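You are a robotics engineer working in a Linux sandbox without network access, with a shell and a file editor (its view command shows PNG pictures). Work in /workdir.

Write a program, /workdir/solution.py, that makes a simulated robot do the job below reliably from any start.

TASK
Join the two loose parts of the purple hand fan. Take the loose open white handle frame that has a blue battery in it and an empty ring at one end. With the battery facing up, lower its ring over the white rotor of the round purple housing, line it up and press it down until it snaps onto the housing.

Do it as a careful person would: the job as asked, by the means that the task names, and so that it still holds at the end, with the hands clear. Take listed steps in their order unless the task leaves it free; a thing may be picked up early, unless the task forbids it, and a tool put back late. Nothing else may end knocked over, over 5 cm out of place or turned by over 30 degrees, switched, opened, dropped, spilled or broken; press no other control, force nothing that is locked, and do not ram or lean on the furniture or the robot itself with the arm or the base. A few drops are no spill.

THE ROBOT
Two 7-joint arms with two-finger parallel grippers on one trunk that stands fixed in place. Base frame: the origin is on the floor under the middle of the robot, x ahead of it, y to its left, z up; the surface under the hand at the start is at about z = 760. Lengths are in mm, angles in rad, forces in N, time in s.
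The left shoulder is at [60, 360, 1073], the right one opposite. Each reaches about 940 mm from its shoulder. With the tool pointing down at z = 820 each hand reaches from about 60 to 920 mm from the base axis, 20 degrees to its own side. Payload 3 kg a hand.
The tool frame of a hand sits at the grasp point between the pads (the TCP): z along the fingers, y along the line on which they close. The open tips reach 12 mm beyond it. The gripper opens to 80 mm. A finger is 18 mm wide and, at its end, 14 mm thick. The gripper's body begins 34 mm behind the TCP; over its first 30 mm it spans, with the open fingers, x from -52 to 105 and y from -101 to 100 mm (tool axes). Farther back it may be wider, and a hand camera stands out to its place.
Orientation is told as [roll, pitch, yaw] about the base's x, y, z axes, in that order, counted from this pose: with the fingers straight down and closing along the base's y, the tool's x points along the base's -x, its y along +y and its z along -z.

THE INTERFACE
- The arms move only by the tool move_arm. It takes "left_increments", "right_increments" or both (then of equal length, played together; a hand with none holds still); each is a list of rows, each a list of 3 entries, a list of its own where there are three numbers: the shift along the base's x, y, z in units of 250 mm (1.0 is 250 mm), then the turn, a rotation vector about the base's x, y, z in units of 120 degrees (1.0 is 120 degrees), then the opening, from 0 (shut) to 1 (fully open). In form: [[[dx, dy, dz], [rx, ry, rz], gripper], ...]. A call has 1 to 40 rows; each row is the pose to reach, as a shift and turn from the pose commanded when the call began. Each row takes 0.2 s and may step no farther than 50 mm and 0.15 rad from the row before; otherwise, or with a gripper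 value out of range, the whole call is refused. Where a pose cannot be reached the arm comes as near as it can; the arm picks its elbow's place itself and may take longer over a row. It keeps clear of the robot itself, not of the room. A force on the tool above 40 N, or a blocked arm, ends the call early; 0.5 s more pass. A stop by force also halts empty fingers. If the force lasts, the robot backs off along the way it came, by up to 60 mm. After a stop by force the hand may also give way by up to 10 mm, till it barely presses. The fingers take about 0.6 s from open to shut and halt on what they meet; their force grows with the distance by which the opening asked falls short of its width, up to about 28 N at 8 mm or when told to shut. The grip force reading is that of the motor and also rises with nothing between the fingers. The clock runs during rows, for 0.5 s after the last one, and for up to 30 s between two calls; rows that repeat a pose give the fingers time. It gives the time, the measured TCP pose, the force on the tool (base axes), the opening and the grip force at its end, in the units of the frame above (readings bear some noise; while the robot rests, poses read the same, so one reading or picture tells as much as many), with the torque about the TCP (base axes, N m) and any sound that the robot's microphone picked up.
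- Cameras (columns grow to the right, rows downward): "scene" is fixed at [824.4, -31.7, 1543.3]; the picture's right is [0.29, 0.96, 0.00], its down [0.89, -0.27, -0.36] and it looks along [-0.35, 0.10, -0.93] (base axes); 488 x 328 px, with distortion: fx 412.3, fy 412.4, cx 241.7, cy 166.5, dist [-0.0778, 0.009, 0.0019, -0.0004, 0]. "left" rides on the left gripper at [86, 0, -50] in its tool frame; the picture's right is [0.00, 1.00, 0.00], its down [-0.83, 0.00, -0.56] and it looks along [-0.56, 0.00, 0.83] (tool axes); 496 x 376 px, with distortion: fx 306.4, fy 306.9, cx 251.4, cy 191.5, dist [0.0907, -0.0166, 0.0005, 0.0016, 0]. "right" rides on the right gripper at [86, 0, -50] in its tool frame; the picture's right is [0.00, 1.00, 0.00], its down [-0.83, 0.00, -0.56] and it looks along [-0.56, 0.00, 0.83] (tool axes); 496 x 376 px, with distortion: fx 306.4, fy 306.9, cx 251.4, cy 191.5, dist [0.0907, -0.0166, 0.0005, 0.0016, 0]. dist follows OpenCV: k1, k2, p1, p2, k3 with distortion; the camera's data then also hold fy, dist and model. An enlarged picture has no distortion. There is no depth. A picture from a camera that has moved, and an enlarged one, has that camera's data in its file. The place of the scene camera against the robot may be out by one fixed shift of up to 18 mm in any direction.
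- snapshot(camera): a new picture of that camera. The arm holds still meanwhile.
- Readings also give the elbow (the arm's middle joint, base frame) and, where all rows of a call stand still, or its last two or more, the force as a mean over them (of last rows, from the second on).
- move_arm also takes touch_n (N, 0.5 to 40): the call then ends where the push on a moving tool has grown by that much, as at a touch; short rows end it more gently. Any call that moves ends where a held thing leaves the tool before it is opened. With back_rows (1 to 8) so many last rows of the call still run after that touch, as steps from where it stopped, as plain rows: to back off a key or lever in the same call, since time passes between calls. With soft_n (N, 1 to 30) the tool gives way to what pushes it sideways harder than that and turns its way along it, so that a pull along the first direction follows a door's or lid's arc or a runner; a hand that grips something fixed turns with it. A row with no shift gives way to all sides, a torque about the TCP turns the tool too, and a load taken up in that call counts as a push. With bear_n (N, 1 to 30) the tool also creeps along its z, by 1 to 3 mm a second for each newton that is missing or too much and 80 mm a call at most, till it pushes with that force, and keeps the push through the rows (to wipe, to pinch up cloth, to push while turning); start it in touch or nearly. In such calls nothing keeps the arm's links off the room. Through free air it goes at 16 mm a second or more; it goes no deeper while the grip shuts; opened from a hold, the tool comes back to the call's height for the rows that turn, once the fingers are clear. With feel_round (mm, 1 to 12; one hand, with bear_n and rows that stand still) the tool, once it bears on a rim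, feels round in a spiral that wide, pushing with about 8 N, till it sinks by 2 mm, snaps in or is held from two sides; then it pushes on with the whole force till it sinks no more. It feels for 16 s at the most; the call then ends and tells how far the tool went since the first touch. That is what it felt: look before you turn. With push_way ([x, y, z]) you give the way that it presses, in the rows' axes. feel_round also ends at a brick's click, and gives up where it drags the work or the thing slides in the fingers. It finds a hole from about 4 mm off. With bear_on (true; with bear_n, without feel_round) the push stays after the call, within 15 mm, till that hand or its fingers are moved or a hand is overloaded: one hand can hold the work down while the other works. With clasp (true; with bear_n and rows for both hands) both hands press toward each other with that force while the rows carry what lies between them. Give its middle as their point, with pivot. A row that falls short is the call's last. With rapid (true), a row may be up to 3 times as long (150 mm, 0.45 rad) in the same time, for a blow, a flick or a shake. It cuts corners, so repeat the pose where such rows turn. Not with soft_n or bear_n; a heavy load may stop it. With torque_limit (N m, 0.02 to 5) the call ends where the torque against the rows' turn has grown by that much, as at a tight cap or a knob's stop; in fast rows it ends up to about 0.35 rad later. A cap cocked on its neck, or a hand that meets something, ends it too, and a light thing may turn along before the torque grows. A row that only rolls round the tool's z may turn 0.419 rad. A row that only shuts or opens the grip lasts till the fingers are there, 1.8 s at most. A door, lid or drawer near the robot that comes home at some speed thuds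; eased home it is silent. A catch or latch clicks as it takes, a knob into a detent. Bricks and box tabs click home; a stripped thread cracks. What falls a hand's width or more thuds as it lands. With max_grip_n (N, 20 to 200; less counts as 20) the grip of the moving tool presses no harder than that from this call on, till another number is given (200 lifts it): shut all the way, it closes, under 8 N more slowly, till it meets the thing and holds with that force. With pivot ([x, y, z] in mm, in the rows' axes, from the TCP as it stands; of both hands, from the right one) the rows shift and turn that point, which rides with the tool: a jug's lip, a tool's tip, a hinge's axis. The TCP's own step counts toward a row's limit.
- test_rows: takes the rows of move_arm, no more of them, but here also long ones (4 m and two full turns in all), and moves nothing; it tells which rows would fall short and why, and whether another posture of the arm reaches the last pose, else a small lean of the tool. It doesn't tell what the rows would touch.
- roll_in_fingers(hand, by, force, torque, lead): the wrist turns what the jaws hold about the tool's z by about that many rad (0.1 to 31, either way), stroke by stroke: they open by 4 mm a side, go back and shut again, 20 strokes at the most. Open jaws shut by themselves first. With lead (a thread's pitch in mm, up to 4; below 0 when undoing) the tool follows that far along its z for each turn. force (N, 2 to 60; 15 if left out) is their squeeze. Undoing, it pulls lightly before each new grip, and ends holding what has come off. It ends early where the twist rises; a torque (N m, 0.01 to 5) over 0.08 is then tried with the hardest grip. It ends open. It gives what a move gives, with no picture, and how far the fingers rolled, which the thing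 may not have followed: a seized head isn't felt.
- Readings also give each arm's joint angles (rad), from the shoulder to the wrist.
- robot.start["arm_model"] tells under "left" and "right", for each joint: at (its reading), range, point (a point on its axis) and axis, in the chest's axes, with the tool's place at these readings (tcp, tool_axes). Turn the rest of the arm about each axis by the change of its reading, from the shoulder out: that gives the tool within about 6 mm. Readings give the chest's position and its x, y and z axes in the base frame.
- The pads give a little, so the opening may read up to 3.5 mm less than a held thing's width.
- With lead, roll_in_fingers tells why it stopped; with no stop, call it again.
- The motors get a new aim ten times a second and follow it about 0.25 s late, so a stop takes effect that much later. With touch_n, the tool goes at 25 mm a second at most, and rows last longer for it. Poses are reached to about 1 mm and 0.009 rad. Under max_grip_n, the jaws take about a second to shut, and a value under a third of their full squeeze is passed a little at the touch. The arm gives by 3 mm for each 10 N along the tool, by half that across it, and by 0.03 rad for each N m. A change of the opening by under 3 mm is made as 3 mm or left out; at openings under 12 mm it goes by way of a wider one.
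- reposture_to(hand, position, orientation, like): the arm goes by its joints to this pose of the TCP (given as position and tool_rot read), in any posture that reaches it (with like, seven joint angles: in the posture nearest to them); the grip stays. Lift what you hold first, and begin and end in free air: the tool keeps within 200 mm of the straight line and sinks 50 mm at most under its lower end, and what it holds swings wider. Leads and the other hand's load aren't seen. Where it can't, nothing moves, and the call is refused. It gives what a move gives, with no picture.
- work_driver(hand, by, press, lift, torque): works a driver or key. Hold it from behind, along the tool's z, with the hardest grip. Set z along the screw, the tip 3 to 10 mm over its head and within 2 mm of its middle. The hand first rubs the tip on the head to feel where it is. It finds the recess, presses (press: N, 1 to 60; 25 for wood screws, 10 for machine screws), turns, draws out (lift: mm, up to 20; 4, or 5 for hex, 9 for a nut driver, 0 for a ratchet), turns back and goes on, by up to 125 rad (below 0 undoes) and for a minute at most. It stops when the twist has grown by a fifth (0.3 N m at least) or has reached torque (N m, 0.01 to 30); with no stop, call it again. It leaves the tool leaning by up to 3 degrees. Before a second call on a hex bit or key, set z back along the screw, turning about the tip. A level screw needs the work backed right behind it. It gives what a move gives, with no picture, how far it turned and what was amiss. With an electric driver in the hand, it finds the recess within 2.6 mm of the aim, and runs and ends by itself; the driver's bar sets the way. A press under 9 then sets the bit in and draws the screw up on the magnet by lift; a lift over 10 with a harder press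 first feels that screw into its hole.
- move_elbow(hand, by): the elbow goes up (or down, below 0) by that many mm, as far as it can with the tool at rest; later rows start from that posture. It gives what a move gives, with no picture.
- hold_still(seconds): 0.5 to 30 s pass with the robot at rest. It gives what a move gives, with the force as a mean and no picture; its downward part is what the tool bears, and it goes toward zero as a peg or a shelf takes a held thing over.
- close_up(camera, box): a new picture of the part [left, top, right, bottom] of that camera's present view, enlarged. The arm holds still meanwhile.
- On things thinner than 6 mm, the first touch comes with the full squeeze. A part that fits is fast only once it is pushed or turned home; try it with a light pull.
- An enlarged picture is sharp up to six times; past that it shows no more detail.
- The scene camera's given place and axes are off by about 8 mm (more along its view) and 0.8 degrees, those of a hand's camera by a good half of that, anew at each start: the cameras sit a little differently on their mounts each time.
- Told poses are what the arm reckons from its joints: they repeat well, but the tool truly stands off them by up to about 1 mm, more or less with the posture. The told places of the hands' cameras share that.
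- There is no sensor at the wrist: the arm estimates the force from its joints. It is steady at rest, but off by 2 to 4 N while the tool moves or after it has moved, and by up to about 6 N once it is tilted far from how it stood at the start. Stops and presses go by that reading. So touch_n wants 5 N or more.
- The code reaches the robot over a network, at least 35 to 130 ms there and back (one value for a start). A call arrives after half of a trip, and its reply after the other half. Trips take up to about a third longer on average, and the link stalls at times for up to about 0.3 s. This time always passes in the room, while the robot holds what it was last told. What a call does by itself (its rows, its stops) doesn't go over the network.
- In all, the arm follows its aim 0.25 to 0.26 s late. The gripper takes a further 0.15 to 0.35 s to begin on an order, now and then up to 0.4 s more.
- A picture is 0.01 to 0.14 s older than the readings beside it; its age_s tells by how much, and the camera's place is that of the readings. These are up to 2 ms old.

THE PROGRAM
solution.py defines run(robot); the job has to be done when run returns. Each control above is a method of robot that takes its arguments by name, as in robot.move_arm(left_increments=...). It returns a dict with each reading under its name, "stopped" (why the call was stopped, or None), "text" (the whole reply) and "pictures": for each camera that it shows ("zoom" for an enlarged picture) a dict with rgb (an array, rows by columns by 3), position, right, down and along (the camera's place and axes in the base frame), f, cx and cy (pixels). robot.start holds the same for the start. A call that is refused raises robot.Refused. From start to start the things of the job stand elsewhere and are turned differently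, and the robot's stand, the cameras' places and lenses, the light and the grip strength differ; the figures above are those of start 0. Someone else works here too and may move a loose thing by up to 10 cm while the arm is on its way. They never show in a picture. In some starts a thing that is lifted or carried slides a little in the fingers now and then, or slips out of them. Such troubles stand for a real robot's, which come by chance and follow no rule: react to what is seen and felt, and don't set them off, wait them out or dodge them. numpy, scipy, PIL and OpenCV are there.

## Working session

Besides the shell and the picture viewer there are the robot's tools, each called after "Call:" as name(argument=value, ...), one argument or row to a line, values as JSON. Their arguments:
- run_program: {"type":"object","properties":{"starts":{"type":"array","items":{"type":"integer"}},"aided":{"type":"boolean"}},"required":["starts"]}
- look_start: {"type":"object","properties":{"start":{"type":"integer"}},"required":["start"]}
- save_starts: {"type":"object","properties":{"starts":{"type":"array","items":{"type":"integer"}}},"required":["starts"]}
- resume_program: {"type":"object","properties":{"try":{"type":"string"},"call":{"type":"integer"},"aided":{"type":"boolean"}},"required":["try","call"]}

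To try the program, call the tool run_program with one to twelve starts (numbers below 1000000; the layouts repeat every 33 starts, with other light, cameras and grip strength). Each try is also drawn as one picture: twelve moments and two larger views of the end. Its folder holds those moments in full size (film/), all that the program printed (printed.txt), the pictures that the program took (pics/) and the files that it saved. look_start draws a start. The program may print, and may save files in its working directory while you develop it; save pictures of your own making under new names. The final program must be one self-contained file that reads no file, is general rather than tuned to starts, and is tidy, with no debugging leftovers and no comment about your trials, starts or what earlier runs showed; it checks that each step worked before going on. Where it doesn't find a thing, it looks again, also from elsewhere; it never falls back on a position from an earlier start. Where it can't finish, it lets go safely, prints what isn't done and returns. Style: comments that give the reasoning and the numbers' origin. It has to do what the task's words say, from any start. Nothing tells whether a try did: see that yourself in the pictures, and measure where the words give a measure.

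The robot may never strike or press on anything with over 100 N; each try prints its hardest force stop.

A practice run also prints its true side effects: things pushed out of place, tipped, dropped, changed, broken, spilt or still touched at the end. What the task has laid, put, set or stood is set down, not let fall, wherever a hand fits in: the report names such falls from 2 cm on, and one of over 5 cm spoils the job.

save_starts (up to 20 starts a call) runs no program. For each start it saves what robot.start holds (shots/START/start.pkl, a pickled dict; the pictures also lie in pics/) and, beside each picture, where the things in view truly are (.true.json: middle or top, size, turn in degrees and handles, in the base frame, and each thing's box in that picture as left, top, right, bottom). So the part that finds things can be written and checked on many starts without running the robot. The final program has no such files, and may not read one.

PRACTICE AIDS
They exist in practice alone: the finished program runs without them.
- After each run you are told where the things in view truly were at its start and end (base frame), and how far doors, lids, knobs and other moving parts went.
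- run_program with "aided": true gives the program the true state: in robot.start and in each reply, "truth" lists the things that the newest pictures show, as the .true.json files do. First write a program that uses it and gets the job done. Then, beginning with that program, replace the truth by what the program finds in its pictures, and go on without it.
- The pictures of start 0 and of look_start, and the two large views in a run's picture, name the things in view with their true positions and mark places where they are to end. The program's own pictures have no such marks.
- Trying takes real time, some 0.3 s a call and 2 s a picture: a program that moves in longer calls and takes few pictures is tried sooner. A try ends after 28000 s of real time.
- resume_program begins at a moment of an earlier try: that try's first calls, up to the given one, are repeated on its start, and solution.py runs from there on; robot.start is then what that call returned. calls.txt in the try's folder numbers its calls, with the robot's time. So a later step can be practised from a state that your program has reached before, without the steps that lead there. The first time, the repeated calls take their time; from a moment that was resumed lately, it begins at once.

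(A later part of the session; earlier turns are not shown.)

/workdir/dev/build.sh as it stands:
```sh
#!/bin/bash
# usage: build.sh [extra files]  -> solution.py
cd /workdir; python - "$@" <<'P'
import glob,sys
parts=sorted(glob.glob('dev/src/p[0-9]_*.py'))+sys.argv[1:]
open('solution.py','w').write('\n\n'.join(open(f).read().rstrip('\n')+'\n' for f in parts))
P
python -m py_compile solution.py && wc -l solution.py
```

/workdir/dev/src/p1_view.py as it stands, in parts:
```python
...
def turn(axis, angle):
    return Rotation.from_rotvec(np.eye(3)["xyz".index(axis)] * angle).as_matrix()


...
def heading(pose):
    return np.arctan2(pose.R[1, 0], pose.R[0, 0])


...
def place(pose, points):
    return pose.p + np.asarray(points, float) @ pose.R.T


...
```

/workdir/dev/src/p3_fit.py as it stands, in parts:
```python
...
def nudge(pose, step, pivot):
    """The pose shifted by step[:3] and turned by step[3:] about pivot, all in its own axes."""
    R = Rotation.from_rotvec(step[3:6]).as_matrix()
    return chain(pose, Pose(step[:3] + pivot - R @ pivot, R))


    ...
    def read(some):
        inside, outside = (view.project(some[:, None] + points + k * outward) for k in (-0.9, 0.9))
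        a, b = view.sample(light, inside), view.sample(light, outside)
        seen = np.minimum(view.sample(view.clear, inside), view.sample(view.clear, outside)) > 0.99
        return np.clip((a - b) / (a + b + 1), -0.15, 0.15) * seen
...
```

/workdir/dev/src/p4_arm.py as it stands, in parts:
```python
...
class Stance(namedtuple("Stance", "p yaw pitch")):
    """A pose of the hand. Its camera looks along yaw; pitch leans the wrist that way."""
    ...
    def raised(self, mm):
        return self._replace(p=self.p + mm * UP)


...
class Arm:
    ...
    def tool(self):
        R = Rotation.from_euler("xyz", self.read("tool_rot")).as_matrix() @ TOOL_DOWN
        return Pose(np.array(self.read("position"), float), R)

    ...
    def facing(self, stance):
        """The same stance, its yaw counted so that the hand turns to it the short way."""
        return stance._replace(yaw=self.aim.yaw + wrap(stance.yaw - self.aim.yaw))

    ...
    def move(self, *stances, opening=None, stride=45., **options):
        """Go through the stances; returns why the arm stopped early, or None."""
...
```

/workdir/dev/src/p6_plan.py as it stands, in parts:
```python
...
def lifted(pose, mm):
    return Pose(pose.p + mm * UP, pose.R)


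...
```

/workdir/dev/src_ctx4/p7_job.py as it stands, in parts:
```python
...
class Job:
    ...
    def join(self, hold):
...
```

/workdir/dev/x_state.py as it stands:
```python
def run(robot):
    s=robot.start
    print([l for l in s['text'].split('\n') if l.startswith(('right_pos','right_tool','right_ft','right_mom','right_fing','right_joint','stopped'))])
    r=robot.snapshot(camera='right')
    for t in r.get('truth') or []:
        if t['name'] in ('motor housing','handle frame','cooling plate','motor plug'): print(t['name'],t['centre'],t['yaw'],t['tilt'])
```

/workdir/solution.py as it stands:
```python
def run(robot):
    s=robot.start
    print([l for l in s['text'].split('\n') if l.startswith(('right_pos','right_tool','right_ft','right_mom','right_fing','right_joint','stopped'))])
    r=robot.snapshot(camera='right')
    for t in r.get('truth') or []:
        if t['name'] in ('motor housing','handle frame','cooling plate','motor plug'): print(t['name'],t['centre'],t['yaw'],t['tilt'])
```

Call:
resume_program(
  try="079_start255",
  call=95,
  aided=true,
)

```text
start 255: the program ran to its end; ended at 183 s after 1 calls; force stops 0; side effects: none; picture: runs/082_start255/film.png
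truly, at the start (base frame, mm): motor housing middle [805.0, -283.0, 773.0], turned -124.0 degrees; small screw middle [541.0, -480.0, 761.0], turned -159.0 degrees; driver lever middle [484.0, -550.0, 802.0], turned to -0.0 degrees (shut 0.0, open 7.0); small screw middle [539.0, -494.0, 761.0], turned 36.0 degrees; small screw middle [553.0, -498.0, 761.0], turned 115.0 degrees; small screw middle [562.0, -498.0, 761.0], turned 150.0 degrees; small screw middle [550.0, -507.0, 761.0], turned -162.0 degrees; small screw middle [559.0, -507.0, 761.0], turned 126.0 degrees; electric screwdriver middle [475.0, -546.0, 778.0], turned -116.0 degrees; square hanging loop middle [664.0, -262.0, 761.0], turned 159.0 degrees; screw tray middle [705.0, -443.0, 773.0], turned -129.0 degrees; driver bit middle [574.0, -595.0, 778.0], turned to 0.0 degrees (shut 0.0, open 360.0); motor plug middle [745.0, -271.0, 763.0], turned -136.0 degrees; screw tray middle [780.0, -396.0, 773.0], turned -131.0 degrees; motor lead middle [767.0, -266.0, 775.0]; fan rotor middle [805.0, -283.0, 793.0], turned to 0.0 degrees (shut 0.0, open 360.0)
truly, at the end (base frame, mm): motor housing middle [805.0, -283.0, 773.0], turned -124.0 degrees; fan rotor middle [805.0, -283.0, 793.0], turned to -0.3 degrees (shut 0.0, open 360.0); cooling plate middle [808.0, -237.0, 762.0], turned 170.0 degrees; handle frame middle [762.0, -253.0, 780.0], turned -125.0 degrees; handle screw middle [762.0, -338.0, 779.0], turned -135.0 degrees; small screw middle [766.0, -342.0, 780.0], turned -110.0 degrees; small screw middle [770.0, -345.0, 780.0], turned -134.0 degrees; small screw middle [774.0, -348.0, 780.0], turned -77.0 degrees; small screw middle [777.0, -351.0, 780.0], turned -70.0 degrees; small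 screw middle [759.0, -342.0, 780.0], turned -54.0 degrees; small screw middle [781.0, -355.0, 780.0], turned -60.0 degrees; small screw middle [763.0, -346.0, 780.0], turned -97.0 degrees; small screw middle [766.0, -349.0, 780.0], turned -82.0 degrees; small screw middle [770.0, -352.0, 780.0], turned -133.0 degrees; small screw middle [785.0, -358.0, 780.0], turned -110.0 degrees; small screw middle [759.0, -350.0, 780.0], turned -116.0 degrees
truly, parts that move: driver lever turns from 0 (shut) to 7 (open) degrees: -0 at the start, -0 to -0 on the way, -0 at the end; driver bit turns from 0 (shut) to 360 (open) degrees: 0 at the start, 0 to 0 on the way, 0 at the end; fan rotor turns from 0 (shut) to 360 (open) degrees: 0 at the start, -0.3 to 0 on the way, -0.3 at the end; fan rotor turns from 0 (shut) to 360 (open) degrees: 0 at the start, -0.3 to 0 on the way, -0.3 at the end; fan rotor turns from 0 (shut) to 360 (open) degrees: -0 at the start, -0 to -0 on the way, -0 at the end; fan button slides from 0 (shut) to 1 (open) mm: -0 at the start, -0 to -0 on the way, -0 at the end; long carton flap turns from 0 (shut) to 180 (open) degrees: 215.6 at the start, 215.6 to 215.6 on the way, 215.6 at the end
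['right_position: [804.9, -282.9, 811.9]', 'right_tool_rot: [0.0, 0.0, 2.532]', 'right_ft_force: [0.2, -0.7, -0.1]', 'right_moment: [0.16, 0.0, 0.08]', 'right_finger_gap: 46.0', 'right_joint angles: [-0.265, 1.051, 0.546, 1.244, -0.567, 0.997, -2.171]']
motor housing [805.0, -283.0, 773.0] -124.0 0
cooling plate [808.0, -237.0, 762.0] 170.0 0
handle frame [762.0, -253.0, 780.0] -125.0 7
```

Call:
resume_program(
  try="079_start255",
  call=96,
  aided=true,
)

```text
start 255: the program ran to its end; ended at 187 s after 1 calls; force stops 0; side effects: cooler was pushed out of place; frame is still touched; picture: runs/083_start255/film.png
truly, at the start (base frame, mm): motor housing middle [805.0, -283.0, 773.0], turned -124.0 degrees; small screw middle [541.0, -480.0, 761.0], turned -159.0 degrees; driver lever middle [484.0, -550.0, 802.0], turned to -0.0 degrees (shut 0.0, open 7.0); small screw middle [539.0, -494.0, 761.0], turned 36.0 degrees; small screw middle [553.0, -498.0, 761.0], turned 115.0 degrees; small screw middle [562.0, -498.0, 761.0], turned 150.0 degrees; small screw middle [550.0, -507.0, 761.0], turned -162.0 degrees; small screw middle [559.0, -507.0, 761.0], turned 126.0 degrees; electric screwdriver middle [475.0, -546.0, 778.0], turned -116.0 degrees; square hanging loop middle [664.0, -262.0, 761.0], turned 159.0 degrees; screw tray middle [705.0, -443.0, 773.0], turned -129.0 degrees; driver bit middle [574.0, -595.0, 778.0], turned to 0.0 degrees (shut 0.0, open 360.0); motor plug middle [745.0, -271.0, 763.0], turned -136.0 degrees; screw tray middle [780.0, -396.0, 773.0], turned -131.0 degrees; motor lead middle [767.0, -266.0, 775.0]; fan rotor middle [805.0, -283.0, 793.0], turned to 0.0 degrees (shut 0.0, open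 360.0)
truly, at the end (base frame, mm): motor housing middle [809.0, -285.0, 773.0], turned -127.0 degrees; fan rotor middle [809.0, -285.0, 793.0], turned to 1.6 degrees (shut 0.0, open 360.0); fan button middle [769.0, -280.0, 784.0], slid to -0.0 (shut 0.0, open 1.0); cooling plate middle [817.0, -245.0, 768.0], turned -176.0 degrees; handle frame middle [766.0, -258.0, 786.0], turned -121.0 degrees; handle screw middle [762.0, -338.0, 779.0], turned -135.0 degrees; small screw middle [766.0, -342.0, 780.0], turned -110.0 degrees; small screw middle [770.0, -345.0, 780.0], turned -134.0 degrees; small screw middle [774.0, -348.0, 780.0], turned -77.0 degrees; small screw middle [777.0, -351.0, 780.0], turned -70.0 degrees; small screw middle [759.0, -342.0, 780.0], turned -54.0 degrees; small screw middle [763.0, -346.0, 780.0], turned -97.0 degrees; small screw middle [766.0, -349.0, 780.0], turned -82.0 degrees; battery cell middle [736.0, -240.0, 787.0], turned -122.0 degrees; screw tray middle [780.0, -396.0, 773.0], turned -131.0 degrees; square hanging loop middle [664.0, -262.0, 761.0], turned 159.0 degrees
truly, parts that move: driver lever turns from 0 (shut) to 7 (open) degrees: -0 at the start, -0 to -0 on the way, -0 at the end; driver bit turns from 0 (shut) to 360 (open) degrees: 0 at the start, 0 to 0 on the way, 0 at the end; fan rotor turns from 0 (shut) to 360 (open) degrees: 0 at the start, -0.3 to 1.6 on the way, 1.6 at the end; fan button slides from 0 (shut) to 1 (open) mm: -0 at the start, -0 to -0 on the way, -0 at the end
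['right_position: [806.8, -282.1, 805.8]', 'right_tool_rot: [-0.012, 0.002, 2.532]', 'right_ft_force: [0.9, -0.6, 2.7]', 'right_moment: [0.24, 0.2, 0.13]', 'right_finger_gap: 46.0', 'right_joint angles: [-0.265, 1.065, 0.545, 1.237, -0.565, 0.979, -2.176]', "stopped in row 15 (right hand): the force on the tool changed by as much as was asked; the commanded pose now lies on the row's line, as far along as the tool got"]
motor housing [809.0, -285.0, 773.0] -127.0 0
cooling plate [817.0, -245.0, 768.0] -176.0 44
handle frame [766.0, -258.0, 787.0] -121.0 1
```

```bash
cd /workdir; cat > dev/x_push.py <<'E'
import numpy as np
def state(robot,r,tag):
    p=robot.snapshot(camera='right')
    T={}
    for t in p.get('truth') or []:
        if t['name'] in ('motor housing','handle frame','cooling plate') and np.linalg.norm((np.array(t['centre'])-r['right_position'])[:2])<75: T[t['name'].split()[1][:5]]=(t['centre'],t['yaw'],t['tilt'])
    print(tag,r['right_position'],r['right_tool_rot'],'F',r['right_ft_force'],'M',r['right_moment'],r.get('heard') or '',(r['stopped'] or '')[:17],' '.join(f'{k}{[int(x) for x in v[0]]}/{v[1]:.0f}/{v[2]}' for k,v in T.items()))
def rows(zs,gap=46,dx=0,dy=0): return [[[dx*z/zs[-1]/250,dy*z/zs[-1]/250,z/250],[0,0,0],gap/80] for z in zs]
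E
cat dev/x_push.py > solution.py; cat >> solution.py <<'E'
def run(robot):
    r=robot.move_arm(right_increments=rows([-34/23*k for k in range(1,21)]),touch_n=24); state(robot,r,'push')
    r=robot.move_arm(right_increments=rows([8,16,24,32,32])); state(robot,r,'up')
E
```

```text
(no output)
```

Call:
resume_program(
  try="079_start255",
  call=95,
  aided=true,
)

```text
start 255: the program ran to its end; ended at 189 s after 4 calls; force stops 0; side effects: none; picture: runs/084_start255/film.png
truly, at the start (base frame, mm): motor housing middle [805.0, -283.0, 773.0], turned -124.0 degrees; small screw middle [541.0, -480.0, 761.0], turned -159.0 degrees; driver lever middle [484.0, -550.0, 802.0], turned to -0.0 degrees (shut 0.0, open 7.0); small screw middle [539.0, -494.0, 761.0], turned 36.0 degrees; small screw middle [553.0, -498.0, 761.0], turned 115.0 degrees; small screw middle [562.0, -498.0, 761.0], turned 150.0 degrees; small screw middle [550.0, -507.0, 761.0], turned -162.0 degrees; small screw middle [559.0, -507.0, 761.0], turned 126.0 degrees; electric screwdriver middle [475.0, -546.0, 778.0], turned -116.0 degrees; square hanging loop middle [664.0, -262.0, 761.0], turned 159.0 degrees; screw tray middle [705.0, -443.0, 773.0], turned -129.0 degrees; driver bit middle [574.0, -595.0, 778.0], turned to 0.0 degrees (shut 0.0, open 360.0); motor plug middle [745.0, -271.0, 763.0], turned -136.0 degrees; screw tray middle [780.0, -396.0, 773.0], turned -131.0 degrees; motor lead middle [767.0, -266.0, 775.0]; fan rotor middle [805.0, -283.0, 793.0], turned to 0.0 degrees (shut 0.0, open 360.0)
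truly, at the end (base frame, mm): motor housing middle [807.0, -285.0, 776.0], turned -125.0 degrees; fan rotor middle [805.0, -283.0, 796.0], turned to -4.1 degrees (shut 0.0, open 360.0); cooling plate middle [810.0, -245.0, 762.0], turned 173.0 degrees; handle frame middle [765.0, -252.0, 781.0], turned -128.0 degrees; small screw middle [766.0, -342.0, 780.0], turned -110.0 degrees; handle screw middle [762.0, -338.0, 779.0], turned -135.0 degrees; small screw middle [770.0, -345.0, 780.0], turned -134.0 degrees; small screw middle [774.0, -348.0, 780.0], turned -77.0 degrees; small screw middle [777.0, -351.0, 780.0], turned -70.0 degrees; small screw middle [759.0, -342.0, 780.0], turned -54.0 degrees; small screw middle [763.0, -346.0, 780.0], turned -97.0 degrees; small screw middle [781.0, -355.0, 780.0], turned -60.0 degrees; small screw middle [766.0, -349.0, 780.0], turned -82.0 degrees; motor plug middle [743.0, -271.0, 764.0], turned -148.0 degrees; small screw middle [770.0, -352.0, 780.0], turned -133.0 degrees; small screw middle [785.0, -358.0, 780.0], turned -110.0 degrees
truly, parts that move: driver lever turns from 0 (shut) to 7 (open) degrees: -0 at the start, -0 to -0 on the way, -0 at the end; driver bit turns from 0 (shut) to 360 (open) degrees: 0 at the start, 0 to 0 on the way, 0 at the end; fan rotor turns from 0 (shut) to 360 (open) degrees: 0 at the start, -4.2 to 0 on the way, -4.1 at the end
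push [806.3, -282.8, 802.3] [0.001, 0.005, 2.532] F [-0.6, 0.3, 3.2] M [-0.09, 0.01, -0.07] snap stopped in row 17 housi[808, -286, 773]/-124/0 plate[809, -245, 762]/170/0 frame[767, -254, 783]/-128/0
up [804.5, -282.7, 833.3] [0.0, -0.004, 2.531] F [0.3, 0.4, -0.2] M [0.03, -0.01, -0.12]   housi[807, -285, 776]/-125/7 plate[810, -245, 762]/173/1 frame[765, -252, 781]/-128/7
```

```bash
cd /workdir && cat dev/x_push.py > solution.py; cat >> solution.py <<'E'
def run(robot):
    r=robot.move_arm(right_increments=rows([-1.5,-3,-4.5,-5,-5])); state(robot,r,'5')
    for k in range(6,22):
        r=robot.move_arm(right_increments=rows([-1,-1,-1])); state(robot,r,str(k))
        if r['right_ft_force'][2]>24 or r.get('heard'): break
    r=robot.move_arm(right_increments=rows([8,16,24,32,32])); state(robot,r,'up')
E
```

```text
(no output)
```

Call:
resume_program(
  try="079_start255",
  call=95,
  aided=true,
)

```text
start 255: the program ran to its end; ended at 204 s after 34 calls; force stops 0; side effects: none; picture: runs/085_start255/film.png
truly, at the start (base frame, mm): motor housing middle [805.0, -283.0, 773.0], turned -124.0 degrees; small screw middle [541.0, -480.0, 761.0], turned -159.0 degrees; driver lever middle [484.0, -550.0, 802.0], turned to -0.0 degrees (shut 0.0, open 7.0); small screw middle [539.0, -494.0, 761.0], turned 36.0 degrees; small screw middle [553.0, -498.0, 761.0], turned 115.0 degrees; small screw middle [562.0, -498.0, 761.0], turned 150.0 degrees; small screw middle [550.0, -507.0, 761.0], turned -162.0 degrees; small screw middle [559.0, -507.0, 761.0], turned 126.0 degrees; electric screwdriver middle [475.0, -546.0, 778.0], turned -116.0 degrees; square hanging loop middle [664.0, -262.0, 761.0], turned 159.0 degrees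; screw tray middle [705.0, -443.0, 773.0], turned -129.0 degrees; driver bit middle [574.0, -595.0, 778.0], turned to 0.0 degrees (shut 0.0, open 360.0); motor plug middle [745.0, -271.0, 763.0], turned -136.0 degrees; screw tray middle [780.0, -396.0, 773.0], turned -131.0 degrees; motor lead middle [767.0, -266.0, 775.0]; fan rotor middle [805.0, -283.0, 793.0], turned to 0.0 degrees (shut 0.0, open 360.0)
truly, at the end (base frame, mm): motor housing middle [814.0, -286.0, 776.0], turned -123.0 degrees; fan rotor middle [812.0, -285.0, 796.0], turned to -2.3 degrees (shut 0.0, open 360.0); cooling plate middle [814.0, -245.0, 762.0], turned -172.0 degrees; handle frame middle [771.0, -256.0, 781.0], turned -125.0 degrees; motor plug middle [755.0, -275.0, 764.0], turned -150.0 degrees; small screw middle [766.0, -342.0, 780.0], turned -110.0 degrees; handle screw middle [762.0, -338.0, 779.0], turned -135.0 degrees; small screw middle [770.0, -345.0, 780.0], turned -134.0 degrees; small screw middle [774.0, -348.0, 780.0], turned -77.0 degrees; small screw middle [777.0, -351.0, 780.0], turned -70.0 degrees; small screw middle [759.0, -342.0, 780.0], turned -54.0 degrees; small screw middle [763.0, -346.0, 780.0], turned -97.0 degrees; small screw middle [781.0, -355.0, 780.0], turned -60.0 degrees; small screw middle [766.0, -349.0, 780.0], turned -82.0 degrees; small screw middle [770.0, -352.0, 780.0], turned -133.0 degrees; small screw middle [785.0, -358.0, 780.0], turned -110.0 degrees
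truly, parts that move: driver lever turns from 0 (shut) to 7 (open) degrees: -0 at the start, -0 to -0 on the way, -0 at the end; driver bit turns from 0 (shut) to 360 (open) degrees: 0 at the start, 0 to 0 on the way, 0 at the end; fan rotor turns from 0 (shut) to 360 (open) degrees: 0 at the start, -2.4 to 0 on the way, -2.3 at the end
7] [0.0, 0.002, 2.531] F [2.4, 0.7, 2.5] M [-0.06, 0.03, 0.05]   housi[815, -289, 774]/-122/3 plate[814, -245, 762]/-174/0 frame[772, -259, 783]/-124/3
9 [805.2, -283.6, 803.9] [-0.002, 0.002, 2.531] F [2.5, -0.4, 3.0] M [0.05, -0.01, 0.11]   housi[815, -289, 773]/-122/1 plate[814, -245, 762]/-174/0 frame[772, -259, 784]/-124/1
10 [805.2, -283.5, 803.7] [-0.002, 0.004, 2.531] F [2.7, -0.8, 3.8] M [0.05, -0.02, 0.11]   housi[815, -289, 773]/-122/1 plate[814, -245, 762]/-174/0 frame[772, -259, 784]/-124/1
11 [805.2, -283.5, 803.4] [-0.002, 0.004, 2.531] F [1.2, -0.5, 5.3] M [-0.03, -0.14, 0.11]   housi[815, -288, 773]/-122/0 plate[814, -245, 762]/-174/0 frame[772, -259, 784]/-124/1
12 [805.1, -283.2, 803.3] [-0.002, 0.004, 2.531] F [0.1, -0.6, 7.2] M [-0.02, -0.14, 0.11]   housi[815, -288, 773]/-122/0 plate[814, -245, 762]/-174/0 frame[772, -259, 784]/-124/0
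13 [805.3, -283.0, 803.2] [-0.002, 0.006, 2.531] F [-0.7, -0.8, 8.9] M [-0.02, -0.14, 0.08]   housi[815, -288, 773]/-122/0 plate[814, -245, 762]/-174/0 frame[772, -259, 784]/-124/0
14 [805.4, -282.8, 803.2] [-0.002, 0.006, 2.531] F [-0.4, -0.5, 8.8] M [-0.02, -0.15, 0.1]   housi[815, -288, 773]/-122/0 plate[814, -245, 762]/-174/0 frame[772, -258, 784]/-124/0
15 [805.7, -282.5, 803.1] [-0.002, 0.006, 2.531] F [-1.4, -0.7, 10.6] M [-0.05, -0.13, 0.11]   housi[815, -288, 773]/-122/0 plate[814, -245, 762]/-174/0 frame[773, -258, 784]/-124/0
16 [805.8, -282.4, 803.0] [-0.003, 0.007, 2.531] F [-0.8, 0.0, 11.9] M [-0.02, -0.16, 0.12]   housi[815, -288, 773]/-122/0 plate[814, -245, 762]/-174/0 frame[773, -258, 784]/-124/1
17 [806.0, -282.4, 802.9] [-0.003, 0.007, 2.531] F [-1.6, -0.1, 13.5] M [-0.04, -0.17, 0.1]   housi[815, -288, 773]/-122/0 plate[814, -245, 762]/-174/0 frame[773, -258, 784]/-124/1
18 [806.4, -282.4, 802.8] [-0.005, 0.009, 2.531] F [-2.1, -0.1, 15.0] M [-0.04, -0.16, 0.12]   housi[815, -287, 773]/-122/0 plate[814, -245, 762]/-174/0 frame[773, -258, 784]/-124/1
19 [806.8, -282.2, 802.5] [-0.005, 0.009, 2.531] F [-3.0, -0.4, 16.4] M [-0.04, -0.17, 0.11]   housi[816, -287, 773]/-122/0 plate[814, -245, 762]/-174/0 frame[774, -258, 783]/-124/1
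20 [806.5, -282.5, 801.8] [-0.005, 0.011, 2.531] F [-1.8, -1.0, 16.6] M [0.03, -0.22, 0.07] snap  housi[816, -287, 773]/-123/0 plate[814, -245, 762]/-174/0 frame[773, -258, 783]/-124/0
up [804.7, -282.0, 823.3] [0.0, 0.0, 2.532] F [-0.8, -0.6, -2.0] M [0.12, -0.07, -0.01]   housi[814, -286, 776]/-123/7 plate[814, -245, 762]/-172/2 frame[771, -256, 781]/-125/7
```

```bash
cd /workdir && head -5 runs/085_start255/printed.txt; ls runs/085_start255/pics | grep png | head -8 | tr '\n' ' '; python - <<'E'
import cv2,numpy as np,glob
fs=sorted(glob.glob('runs/085_start255/pics/*_right.png'))[:6]
t=[]
for f in fs:
    im=cv2.imread(f); cv2.putText(im,f[-13:-10],(5,22),0,0.7,(0,255,255),2); t.append(im)
cv2.imwrite('dev/m.png',np.vstack([np.hstack(t[:3]),np.hstack(t[3:6])]))
E
```

```text
5 [804.3, -282.8, 806.6] [0.0, 0.0, 2.532] F [0.0, 0.0, -0.7] M [0.09, 0.02, 0.06]   housi[809, -285, 773]/-123/0 plate[809, -240, 762]/175/0 frame[766, -255, 780]/-125/7
6 [804.4, -282.8, 805.8] [0.0, 0.0, 2.531] F [0.4, 0.7, 2.8] M [-0.04, -0.04, 0.07]   housi[815, -289, 775]/-122/4 plate[814, -245, 762]/-174/0 frame[772, -259, 782]/-124/7
7 [804.5, -283.0, 805.6] [0.0, 0.002, 2.531] F [0.6, 0.4, 3.2] M [-0.03, -0.05, 0.08]   housi[815, -289, 775]/-122/4 plate[814, -245, 762]/-174/0 frame[772, -259, 782]/-124/6
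8 [805.0, -283.3, 804.7] [0.0, 0.002, 2.531] F [2.4, 0.7, 2.5] M [-0.06, 0.03, 0.05]   housi[815, -289, 774]/-122/3 plate[814, -245, 762]/-174/0 frame[772, -259, 783]/-124/3
9 [805.2, -283.6, 803.9] [-0.002, 0.002, 2.531] F [2.5, -0.4, 3.0] M [0.05, -0.01, 0.11]   housi[815, -289, 773]/-122/1 plate[814, -245, 762]/-174/0 frame[772, -259, 784]/-124/1
119_right.png 121_right.png 123_right.png 125_right.png 127_right.png 129_right.png 132_right.png 134_right.png 
```

View /workdir/dev/m.png

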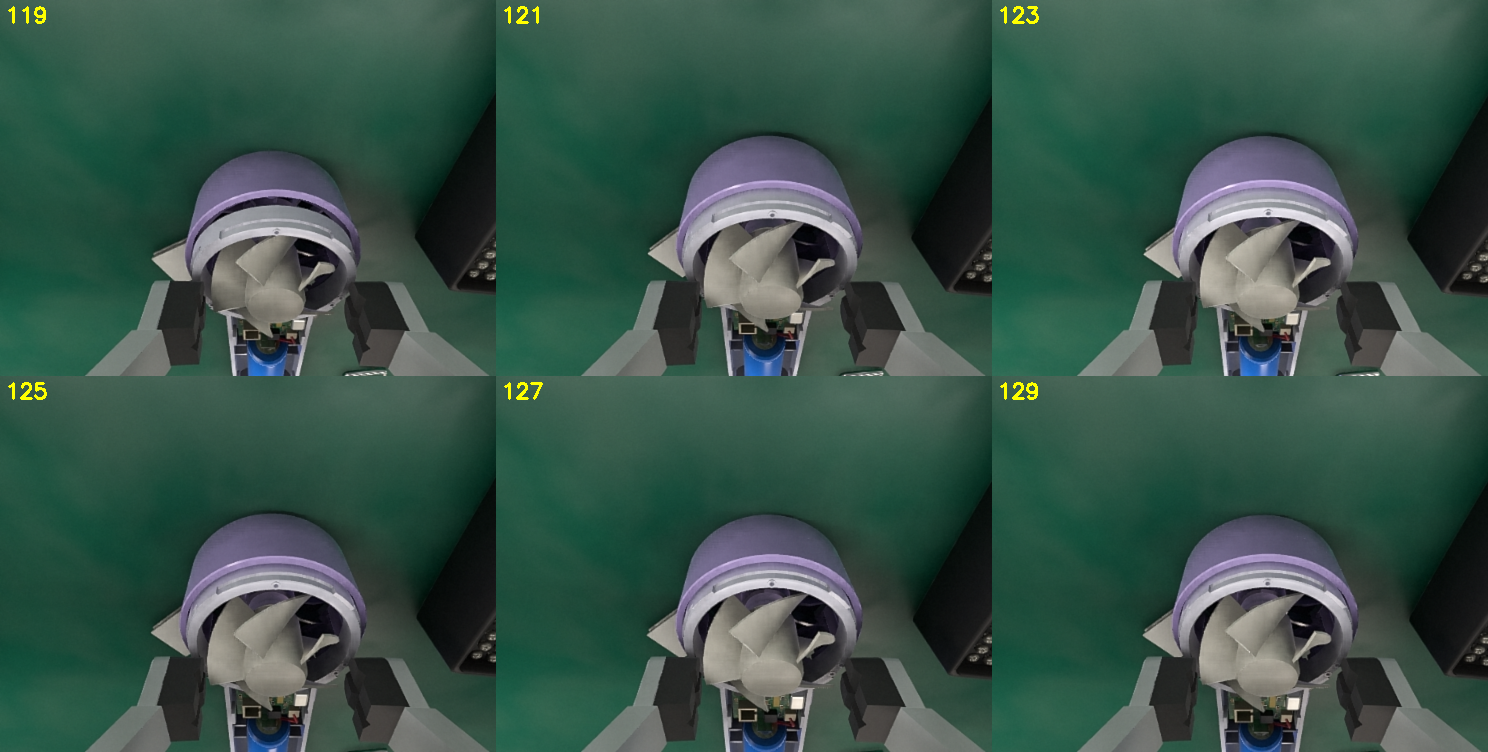

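```bash
cd /workdir; cat > dev/x_touch.py <<'E'
import json
VARIANTS=json.loads('''@V@''')
def _truth(robot,arm):
    T={}
    for t in robot.snapshot(camera=arm.side).get('truth') or []:
        if t['name'] in ('motor housing','handle frame','cooling plate') and np.linalg.norm((np.array(t['centre'])-arm.tool.p)[:2])<80: T[t['name'].split()[1][0]]=(np.array(t['centre']),t['yaw'],t['tilt'])
    return T
def run(robot):
    arm=Arm(robot,'@SIDE@'); rng=np.random.default_rng(@SEED@); out={}
    f=open('log.txt','w')
    T=_truth(robot,arm)
    for k in range(@N@):
        for name,(l0,l1,du,gap,stride) in VARIANTS.items():
            c,yaw,tilt=T['h']
            F=T.get('f')
            H=Pose(np.r_[c[:2]+rng.uniform(-.4,.4,2),760.],turn('z',RAD((F[1] if F else yaw)-90)))
            if tilt>2: H=Pose(H.p-1.6*H.R[:,0],H.R)
            def at(phi,lean):
                P=nudge(lifted(H,SEAT_Z+.8),np.array([0,0,0,0,RAD(phi),0]),np.array([RIM_OUT,0,0]))
                tip=place(P,[du,0,RING_Z])+9*abs(np.sin(RAD(lean-phi)))*UP
                s=Stance(tip,heading(H),RAD(lean))
                return arm.facing(s._replace(p=place(s.pose,[0,0,-FINGER_TIP])))
            a,b=at(7,l0),at(0,l1)
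            if l0==l1: a=b._replace(p=np.r_[b.p[:2],a.p[2]])
            arm.move(a.raised(5),opening=gap,stride=6)
            st=arm.move(a,b,b.raised(-2),stride=stride,touch_n=12); Fz=arm.read('ft_force')[2]; z=arm.tool.p[2]
            arm.move(arm.aim.raised(22),stride=4)
            U=_truth(robot,arm)
            d=(U['h'][0]-c)@H.R
            dp=np.linalg.norm((U['p'][0]-T['p'][0])[:2]) if 'p' in U and 'p' in T else -1
            print(name,'tilt',tilt,F and F[2],'->',U['h'][2],U.get('f') and U['f'][2],'d',np.round(d[:2],1),'yaw',U['h'][1]-yaw,'plate',round(dp,1),'z',z,'F',Fz,st or '',arm.heard_snap,file=f,flush=True)
            out.setdefault(name,[]).append((round(float(d[0])),round(float(d[1])),int(tilt)))
            T=U
            if arm.heard_snap: break
        if arm.heard_snap: break
    for n,v in out.items(): print(n,' '.join(f'{a},{b}'+('t' if t>2 else '') for a,b,t in v))
E
cat > dev/touch.sh <<'E'
#!/bin/bash
# touch.sh N SEED 'json' [side]
cd /workdir; python - "$@" <<'P'
import sys
s=open('dev/x_touch.py').read().replace('@N@',sys.argv[1]).replace('@SEED@',sys.argv[2]).replace('@V@',sys.argv[3]).replace('@SIDE@',(sys.argv+['right'])[4])
open('/tmp/xt.py','w').write(s)
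P
dev/build.sh /tmp/xt.py
E
chmod +x dev/touch.sh; dev/touch.sh 5 0 '{"base":[0,0,0,46,1.5],"follow":[7,0,0,46,1.0],"far4":[0,0,-4,46,1.5],"lean7":[7,7,0,46,1.5]}'
```

```text
1770 solution.py
```

Call:
resume_program(
  try="079_start255",
  call=95,
  aided=true,
)

```text
start 255: the program ran to its end; ended at 305 s after 81 calls; force stops 0; side effects: none; picture: runs/086_start255/film.png
truly, at the start (base frame, mm): motor housing middle [805.0, -283.0, 773.0], turned -124.0 degrees; small screw middle [541.0, -480.0, 761.0], turned -159.0 degrees; driver lever middle [484.0, -550.0, 802.0], turned to -0.0 degrees (shut 0.0, open 7.0); small screw middle [539.0, -494.0, 761.0], turned 36.0 degrees; small screw middle [553.0, -498.0, 761.0], turned 115.0 degrees; small screw middle [562.0, -498.0, 761.0], turned 150.0 degrees; small screw middle [550.0, -507.0, 761.0], turned -162.0 degrees; small screw middle [559.0, -507.0, 761.0], turned 126.0 degrees; electric screwdriver middle [475.0, -546.0, 778.0], turned -116.0 degrees; square hanging loop middle [664.0, -262.0, 761.0], turned 159.0 degrees; screw tray middle [705.0, -443.0, 773.0], turned -129.0 degrees; driver bit middle [574.0, -595.0, 778.0], turned to 0.0 degrees (shut 0.0, open 360.0); motor plug middle [745.0, -271.0, 763.0], turned -136.0 degrees; screw tray middle [780.0, -396.0, 773.0], turned -131.0 degrees; motor lead middle [767.0, -266.0, 775.0]; fan rotor middle [805.0, -283.0, 793.0], turned to 0.0 degrees (shut 0.0, open 360.0)
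truly, at the end (base frame, mm): motor housing middle [810.0, -292.0, 773.0], turned -129.0 degrees; fan rotor middle [810.0, -292.0, 793.0], turned to -8.3 degrees (shut 0.0, open 360.0); cooling plate middle [822.0, -253.0, 762.0], turned 151.0 degrees; handle frame middle [768.0, -262.0, 781.0], turned -126.0 degrees; small screw middle [766.0, -342.0, 780.0], turned -110.0 degrees; small screw middle [770.0, -345.0, 780.0], turned -134.0 degrees; handle screw middle [762.0, -338.0, 779.0], turned -135.0 degrees; small screw middle [774.0, -348.0, 780.0], turned -77.0 degrees; small screw middle [777.0, -351.0, 780.0], turned -70.0 degrees; small screw middle [781.0, -355.0, 780.0], turned -60.0 degrees; small screw middle [785.0, -358.0, 780.0], turned -110.0 degrees; small screw middle [763.0, -346.0, 780.0], turned -97.0 degrees; small screw middle [759.0, -342.0, 780.0], turned -54.0 degrees; small screw middle [766.0, -349.0, 780.0], turned -82.0 degrees; small screw middle [770.0, -352.0, 780.0], turned -133.0 degrees; small screw middle [789.0, -361.0, 780.0], turned -116.0 degrees
truly, parts that move: driver lever turns from 0 (shut) to 7 (open) degrees: -0 at the start, -0 to -0 on the way, -0 at the end; driver bit turns from 0 (shut) to 360 (open) degrees: 0 at the start, 0 to 0 on the way, 0 at the end; fan rotor turns from 0 (shut) to 360 (open) degrees: 0 at the start, -8.4 to 0 on the way, -8.3 at the end
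base -1,-1 0,0 0,0 0,0 0,0
follow -3,1 -1,-1 0,0 0,0 0,0
far4 -5,3 0,0 0,0 0,0 0,0
lean7 -1,1 1,1 0,0 0,0 0,0
```

```bash
cd /workdir && cp dev/final_candidate_5.py solution.py && wc -l solution.py && ls runs | tail -5 && cat runs/086*/log.txt 2>/dev/null | head -80; ls dev dev/src
```

```text
1732 solution.py
082_start255
083_start255
084_start255
085_start255
086_start255
base tilt 0 7 -> 1 7 d [-0.8 -0.6] yaw 0.0 plate 1.0 z 803.2 F 2.7  False
follow tilt 1 7 -> 0 7 d [-3.4  1.3] yaw 0.0 plate 5.8 z 803.4 F 3.6  False
far4 tilt 0 7 -> 0 8 d [-4.6  2.9] yaw -5.0 plate 19.2 z 803.3 F 4.7  False
lean7 tilt 0 8 -> 0 8 d [-0.6  0.8] yaw -2.0 plate 1.4 z 804.7 F 2.8  False
base tilt 0 8 -> 0 8 d [0. 0.] yaw 0.0 plate 1.4 z 803.3 F 4.0  False
follow tilt 0 8 -> 0 8 d [-0.8 -0.6] yaw 1.0 plate 0.0 z 803.3 F 2.9  False
far4 tilt 0 8 -> 0 8 d [0. 0.] yaw 0.0 plate 1.0 z 803.1 F 3.7  False
lean7 tilt 0 8 -> 0 8 d [0.8 0.6] yaw 0.0 plate 0.0 z 804.3 F 3.6  False
base tilt 0 8 -> 0 8 d [0. 0.] yaw -1.0 plate 1.4 z 803.3 F 4.5  False
follow tilt 0 8 -> 0 8 d [0. 0.] yaw 1.0 plate 0.0 z 803.3 F 2.5  False
far4 tilt 0 8 -> 0 8 d [0. 0.] yaw 0.0 plate 0.0 z 803.1 F 4.3  False
lean7 tilt 0 8 -> 0 8 d [0. 0.] yaw 0.0 plate 0.0 z 804.3 F 2.8  False
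base tilt 0 8 -> 0 8 d [0. 0.] yaw 0.0 plate 0.0 z 803.4 F 2.5  False
follow tilt 0 8 -> 0 8 d [0. 0.] yaw 0.0 plate 0.0 z 803.4 F 4.5  False
far4 tilt 0 8 -> 0 8 d [0. 0.] yaw 1.0 plate 0.0 z 803.3 F 1.9  False
lean7 tilt 0 8 -> 0 8 d [0. 0.] yaw 0.0 plate 0.0 z 804.4 F 4.1  False
base tilt 0 8 -> 0 8 d [0. 0.] yaw -1.0 plate 0.0 z 803.4 F 1.9  False
follow tilt 0 8 -> 0 8 d [0. 0.] yaw 0.0 plate 1.0 z 803.3 F 2.7  False
far4 tilt 0 8 -> 0 8 d [0. 0.] yaw 1.0 plate 0.0 z 803.4 F 3.1  False
lean7 tilt 0 8 -> 0 8 d [0. 0.] yaw 0.0 plate 0.0 z 804.2 F 3.5  False
dev:
base.py
build.sh
crops.py
ed.py
end_039.png
end_050.png
end_052.png
end_078.png
exp.json
final_candidate_1.py
final_candidate_2.py
final_candidate_3.py
final_candidate_4.py
final_candidate_5.py
flat145.py
flat155.py
lg.sh
lg2.sh
lib.py
m.png
m2.png
mapcache
maps.py
maps_p.py
mont.py
montage_end.py
off005.npy
ov.py
patch1.py
scene0.png
scene1.png
scene2.png
scene3.png
src
src_ctx10a
src_ctx11a
src_ctx12a
src_ctx12b
src_ctx4
src_ctx6
src_ctx7a
src_ctx8a
src_ctx9a
summ.py
t1.py
t_064.py
t_bar.py
t_bat.py
t_cache.py
t_cached.py
t_cal.py
t_coarse.py
t_crash.py
t_crop.py
t_dbg.py
t_dbg2.py
t_draw.py
t_feat.py
t_fits.py
t_guess.py
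t_held.py
t_held2.py
t_held3.py
t_hfit.py
t_l2.py
t_l2b.py
t_l2c.py
t_lead.py
t_map.py
t_mapdiff.py
t_maps3.py
t_moved.py
t_plans.py
t_plans_all.py
t_plate.py
t_rail.py
t_refit.py
t_rest.py
t_ring.py
t_risk.py
t_rot.py
t_routes.py
t_sc.py
t_seat.py
t_seat2.py
t_seat3.py
t_seat4.py
t_side.py
t_slips.py
t_slips2.py
t_why.py
t_why2.py
t_yaw.py
touch.sh
tri.py
x_debug.py
x_exp.py
x_grip.py
x_home.py
x_kin.py
x_nothing.py
x_nudge.py
x_nudge2.py
x_probe.py
x_push.py
x_refuse.py
x_rel.py
x_resume.py
x_seat.py
x_side.py
x_state.py
x_touch.py

dev/src:
p1_view.py
p2_coarse.py
p3_fit.py
p4_arm.py
p5_map.py
p6_plan.py
p7_job.py
```

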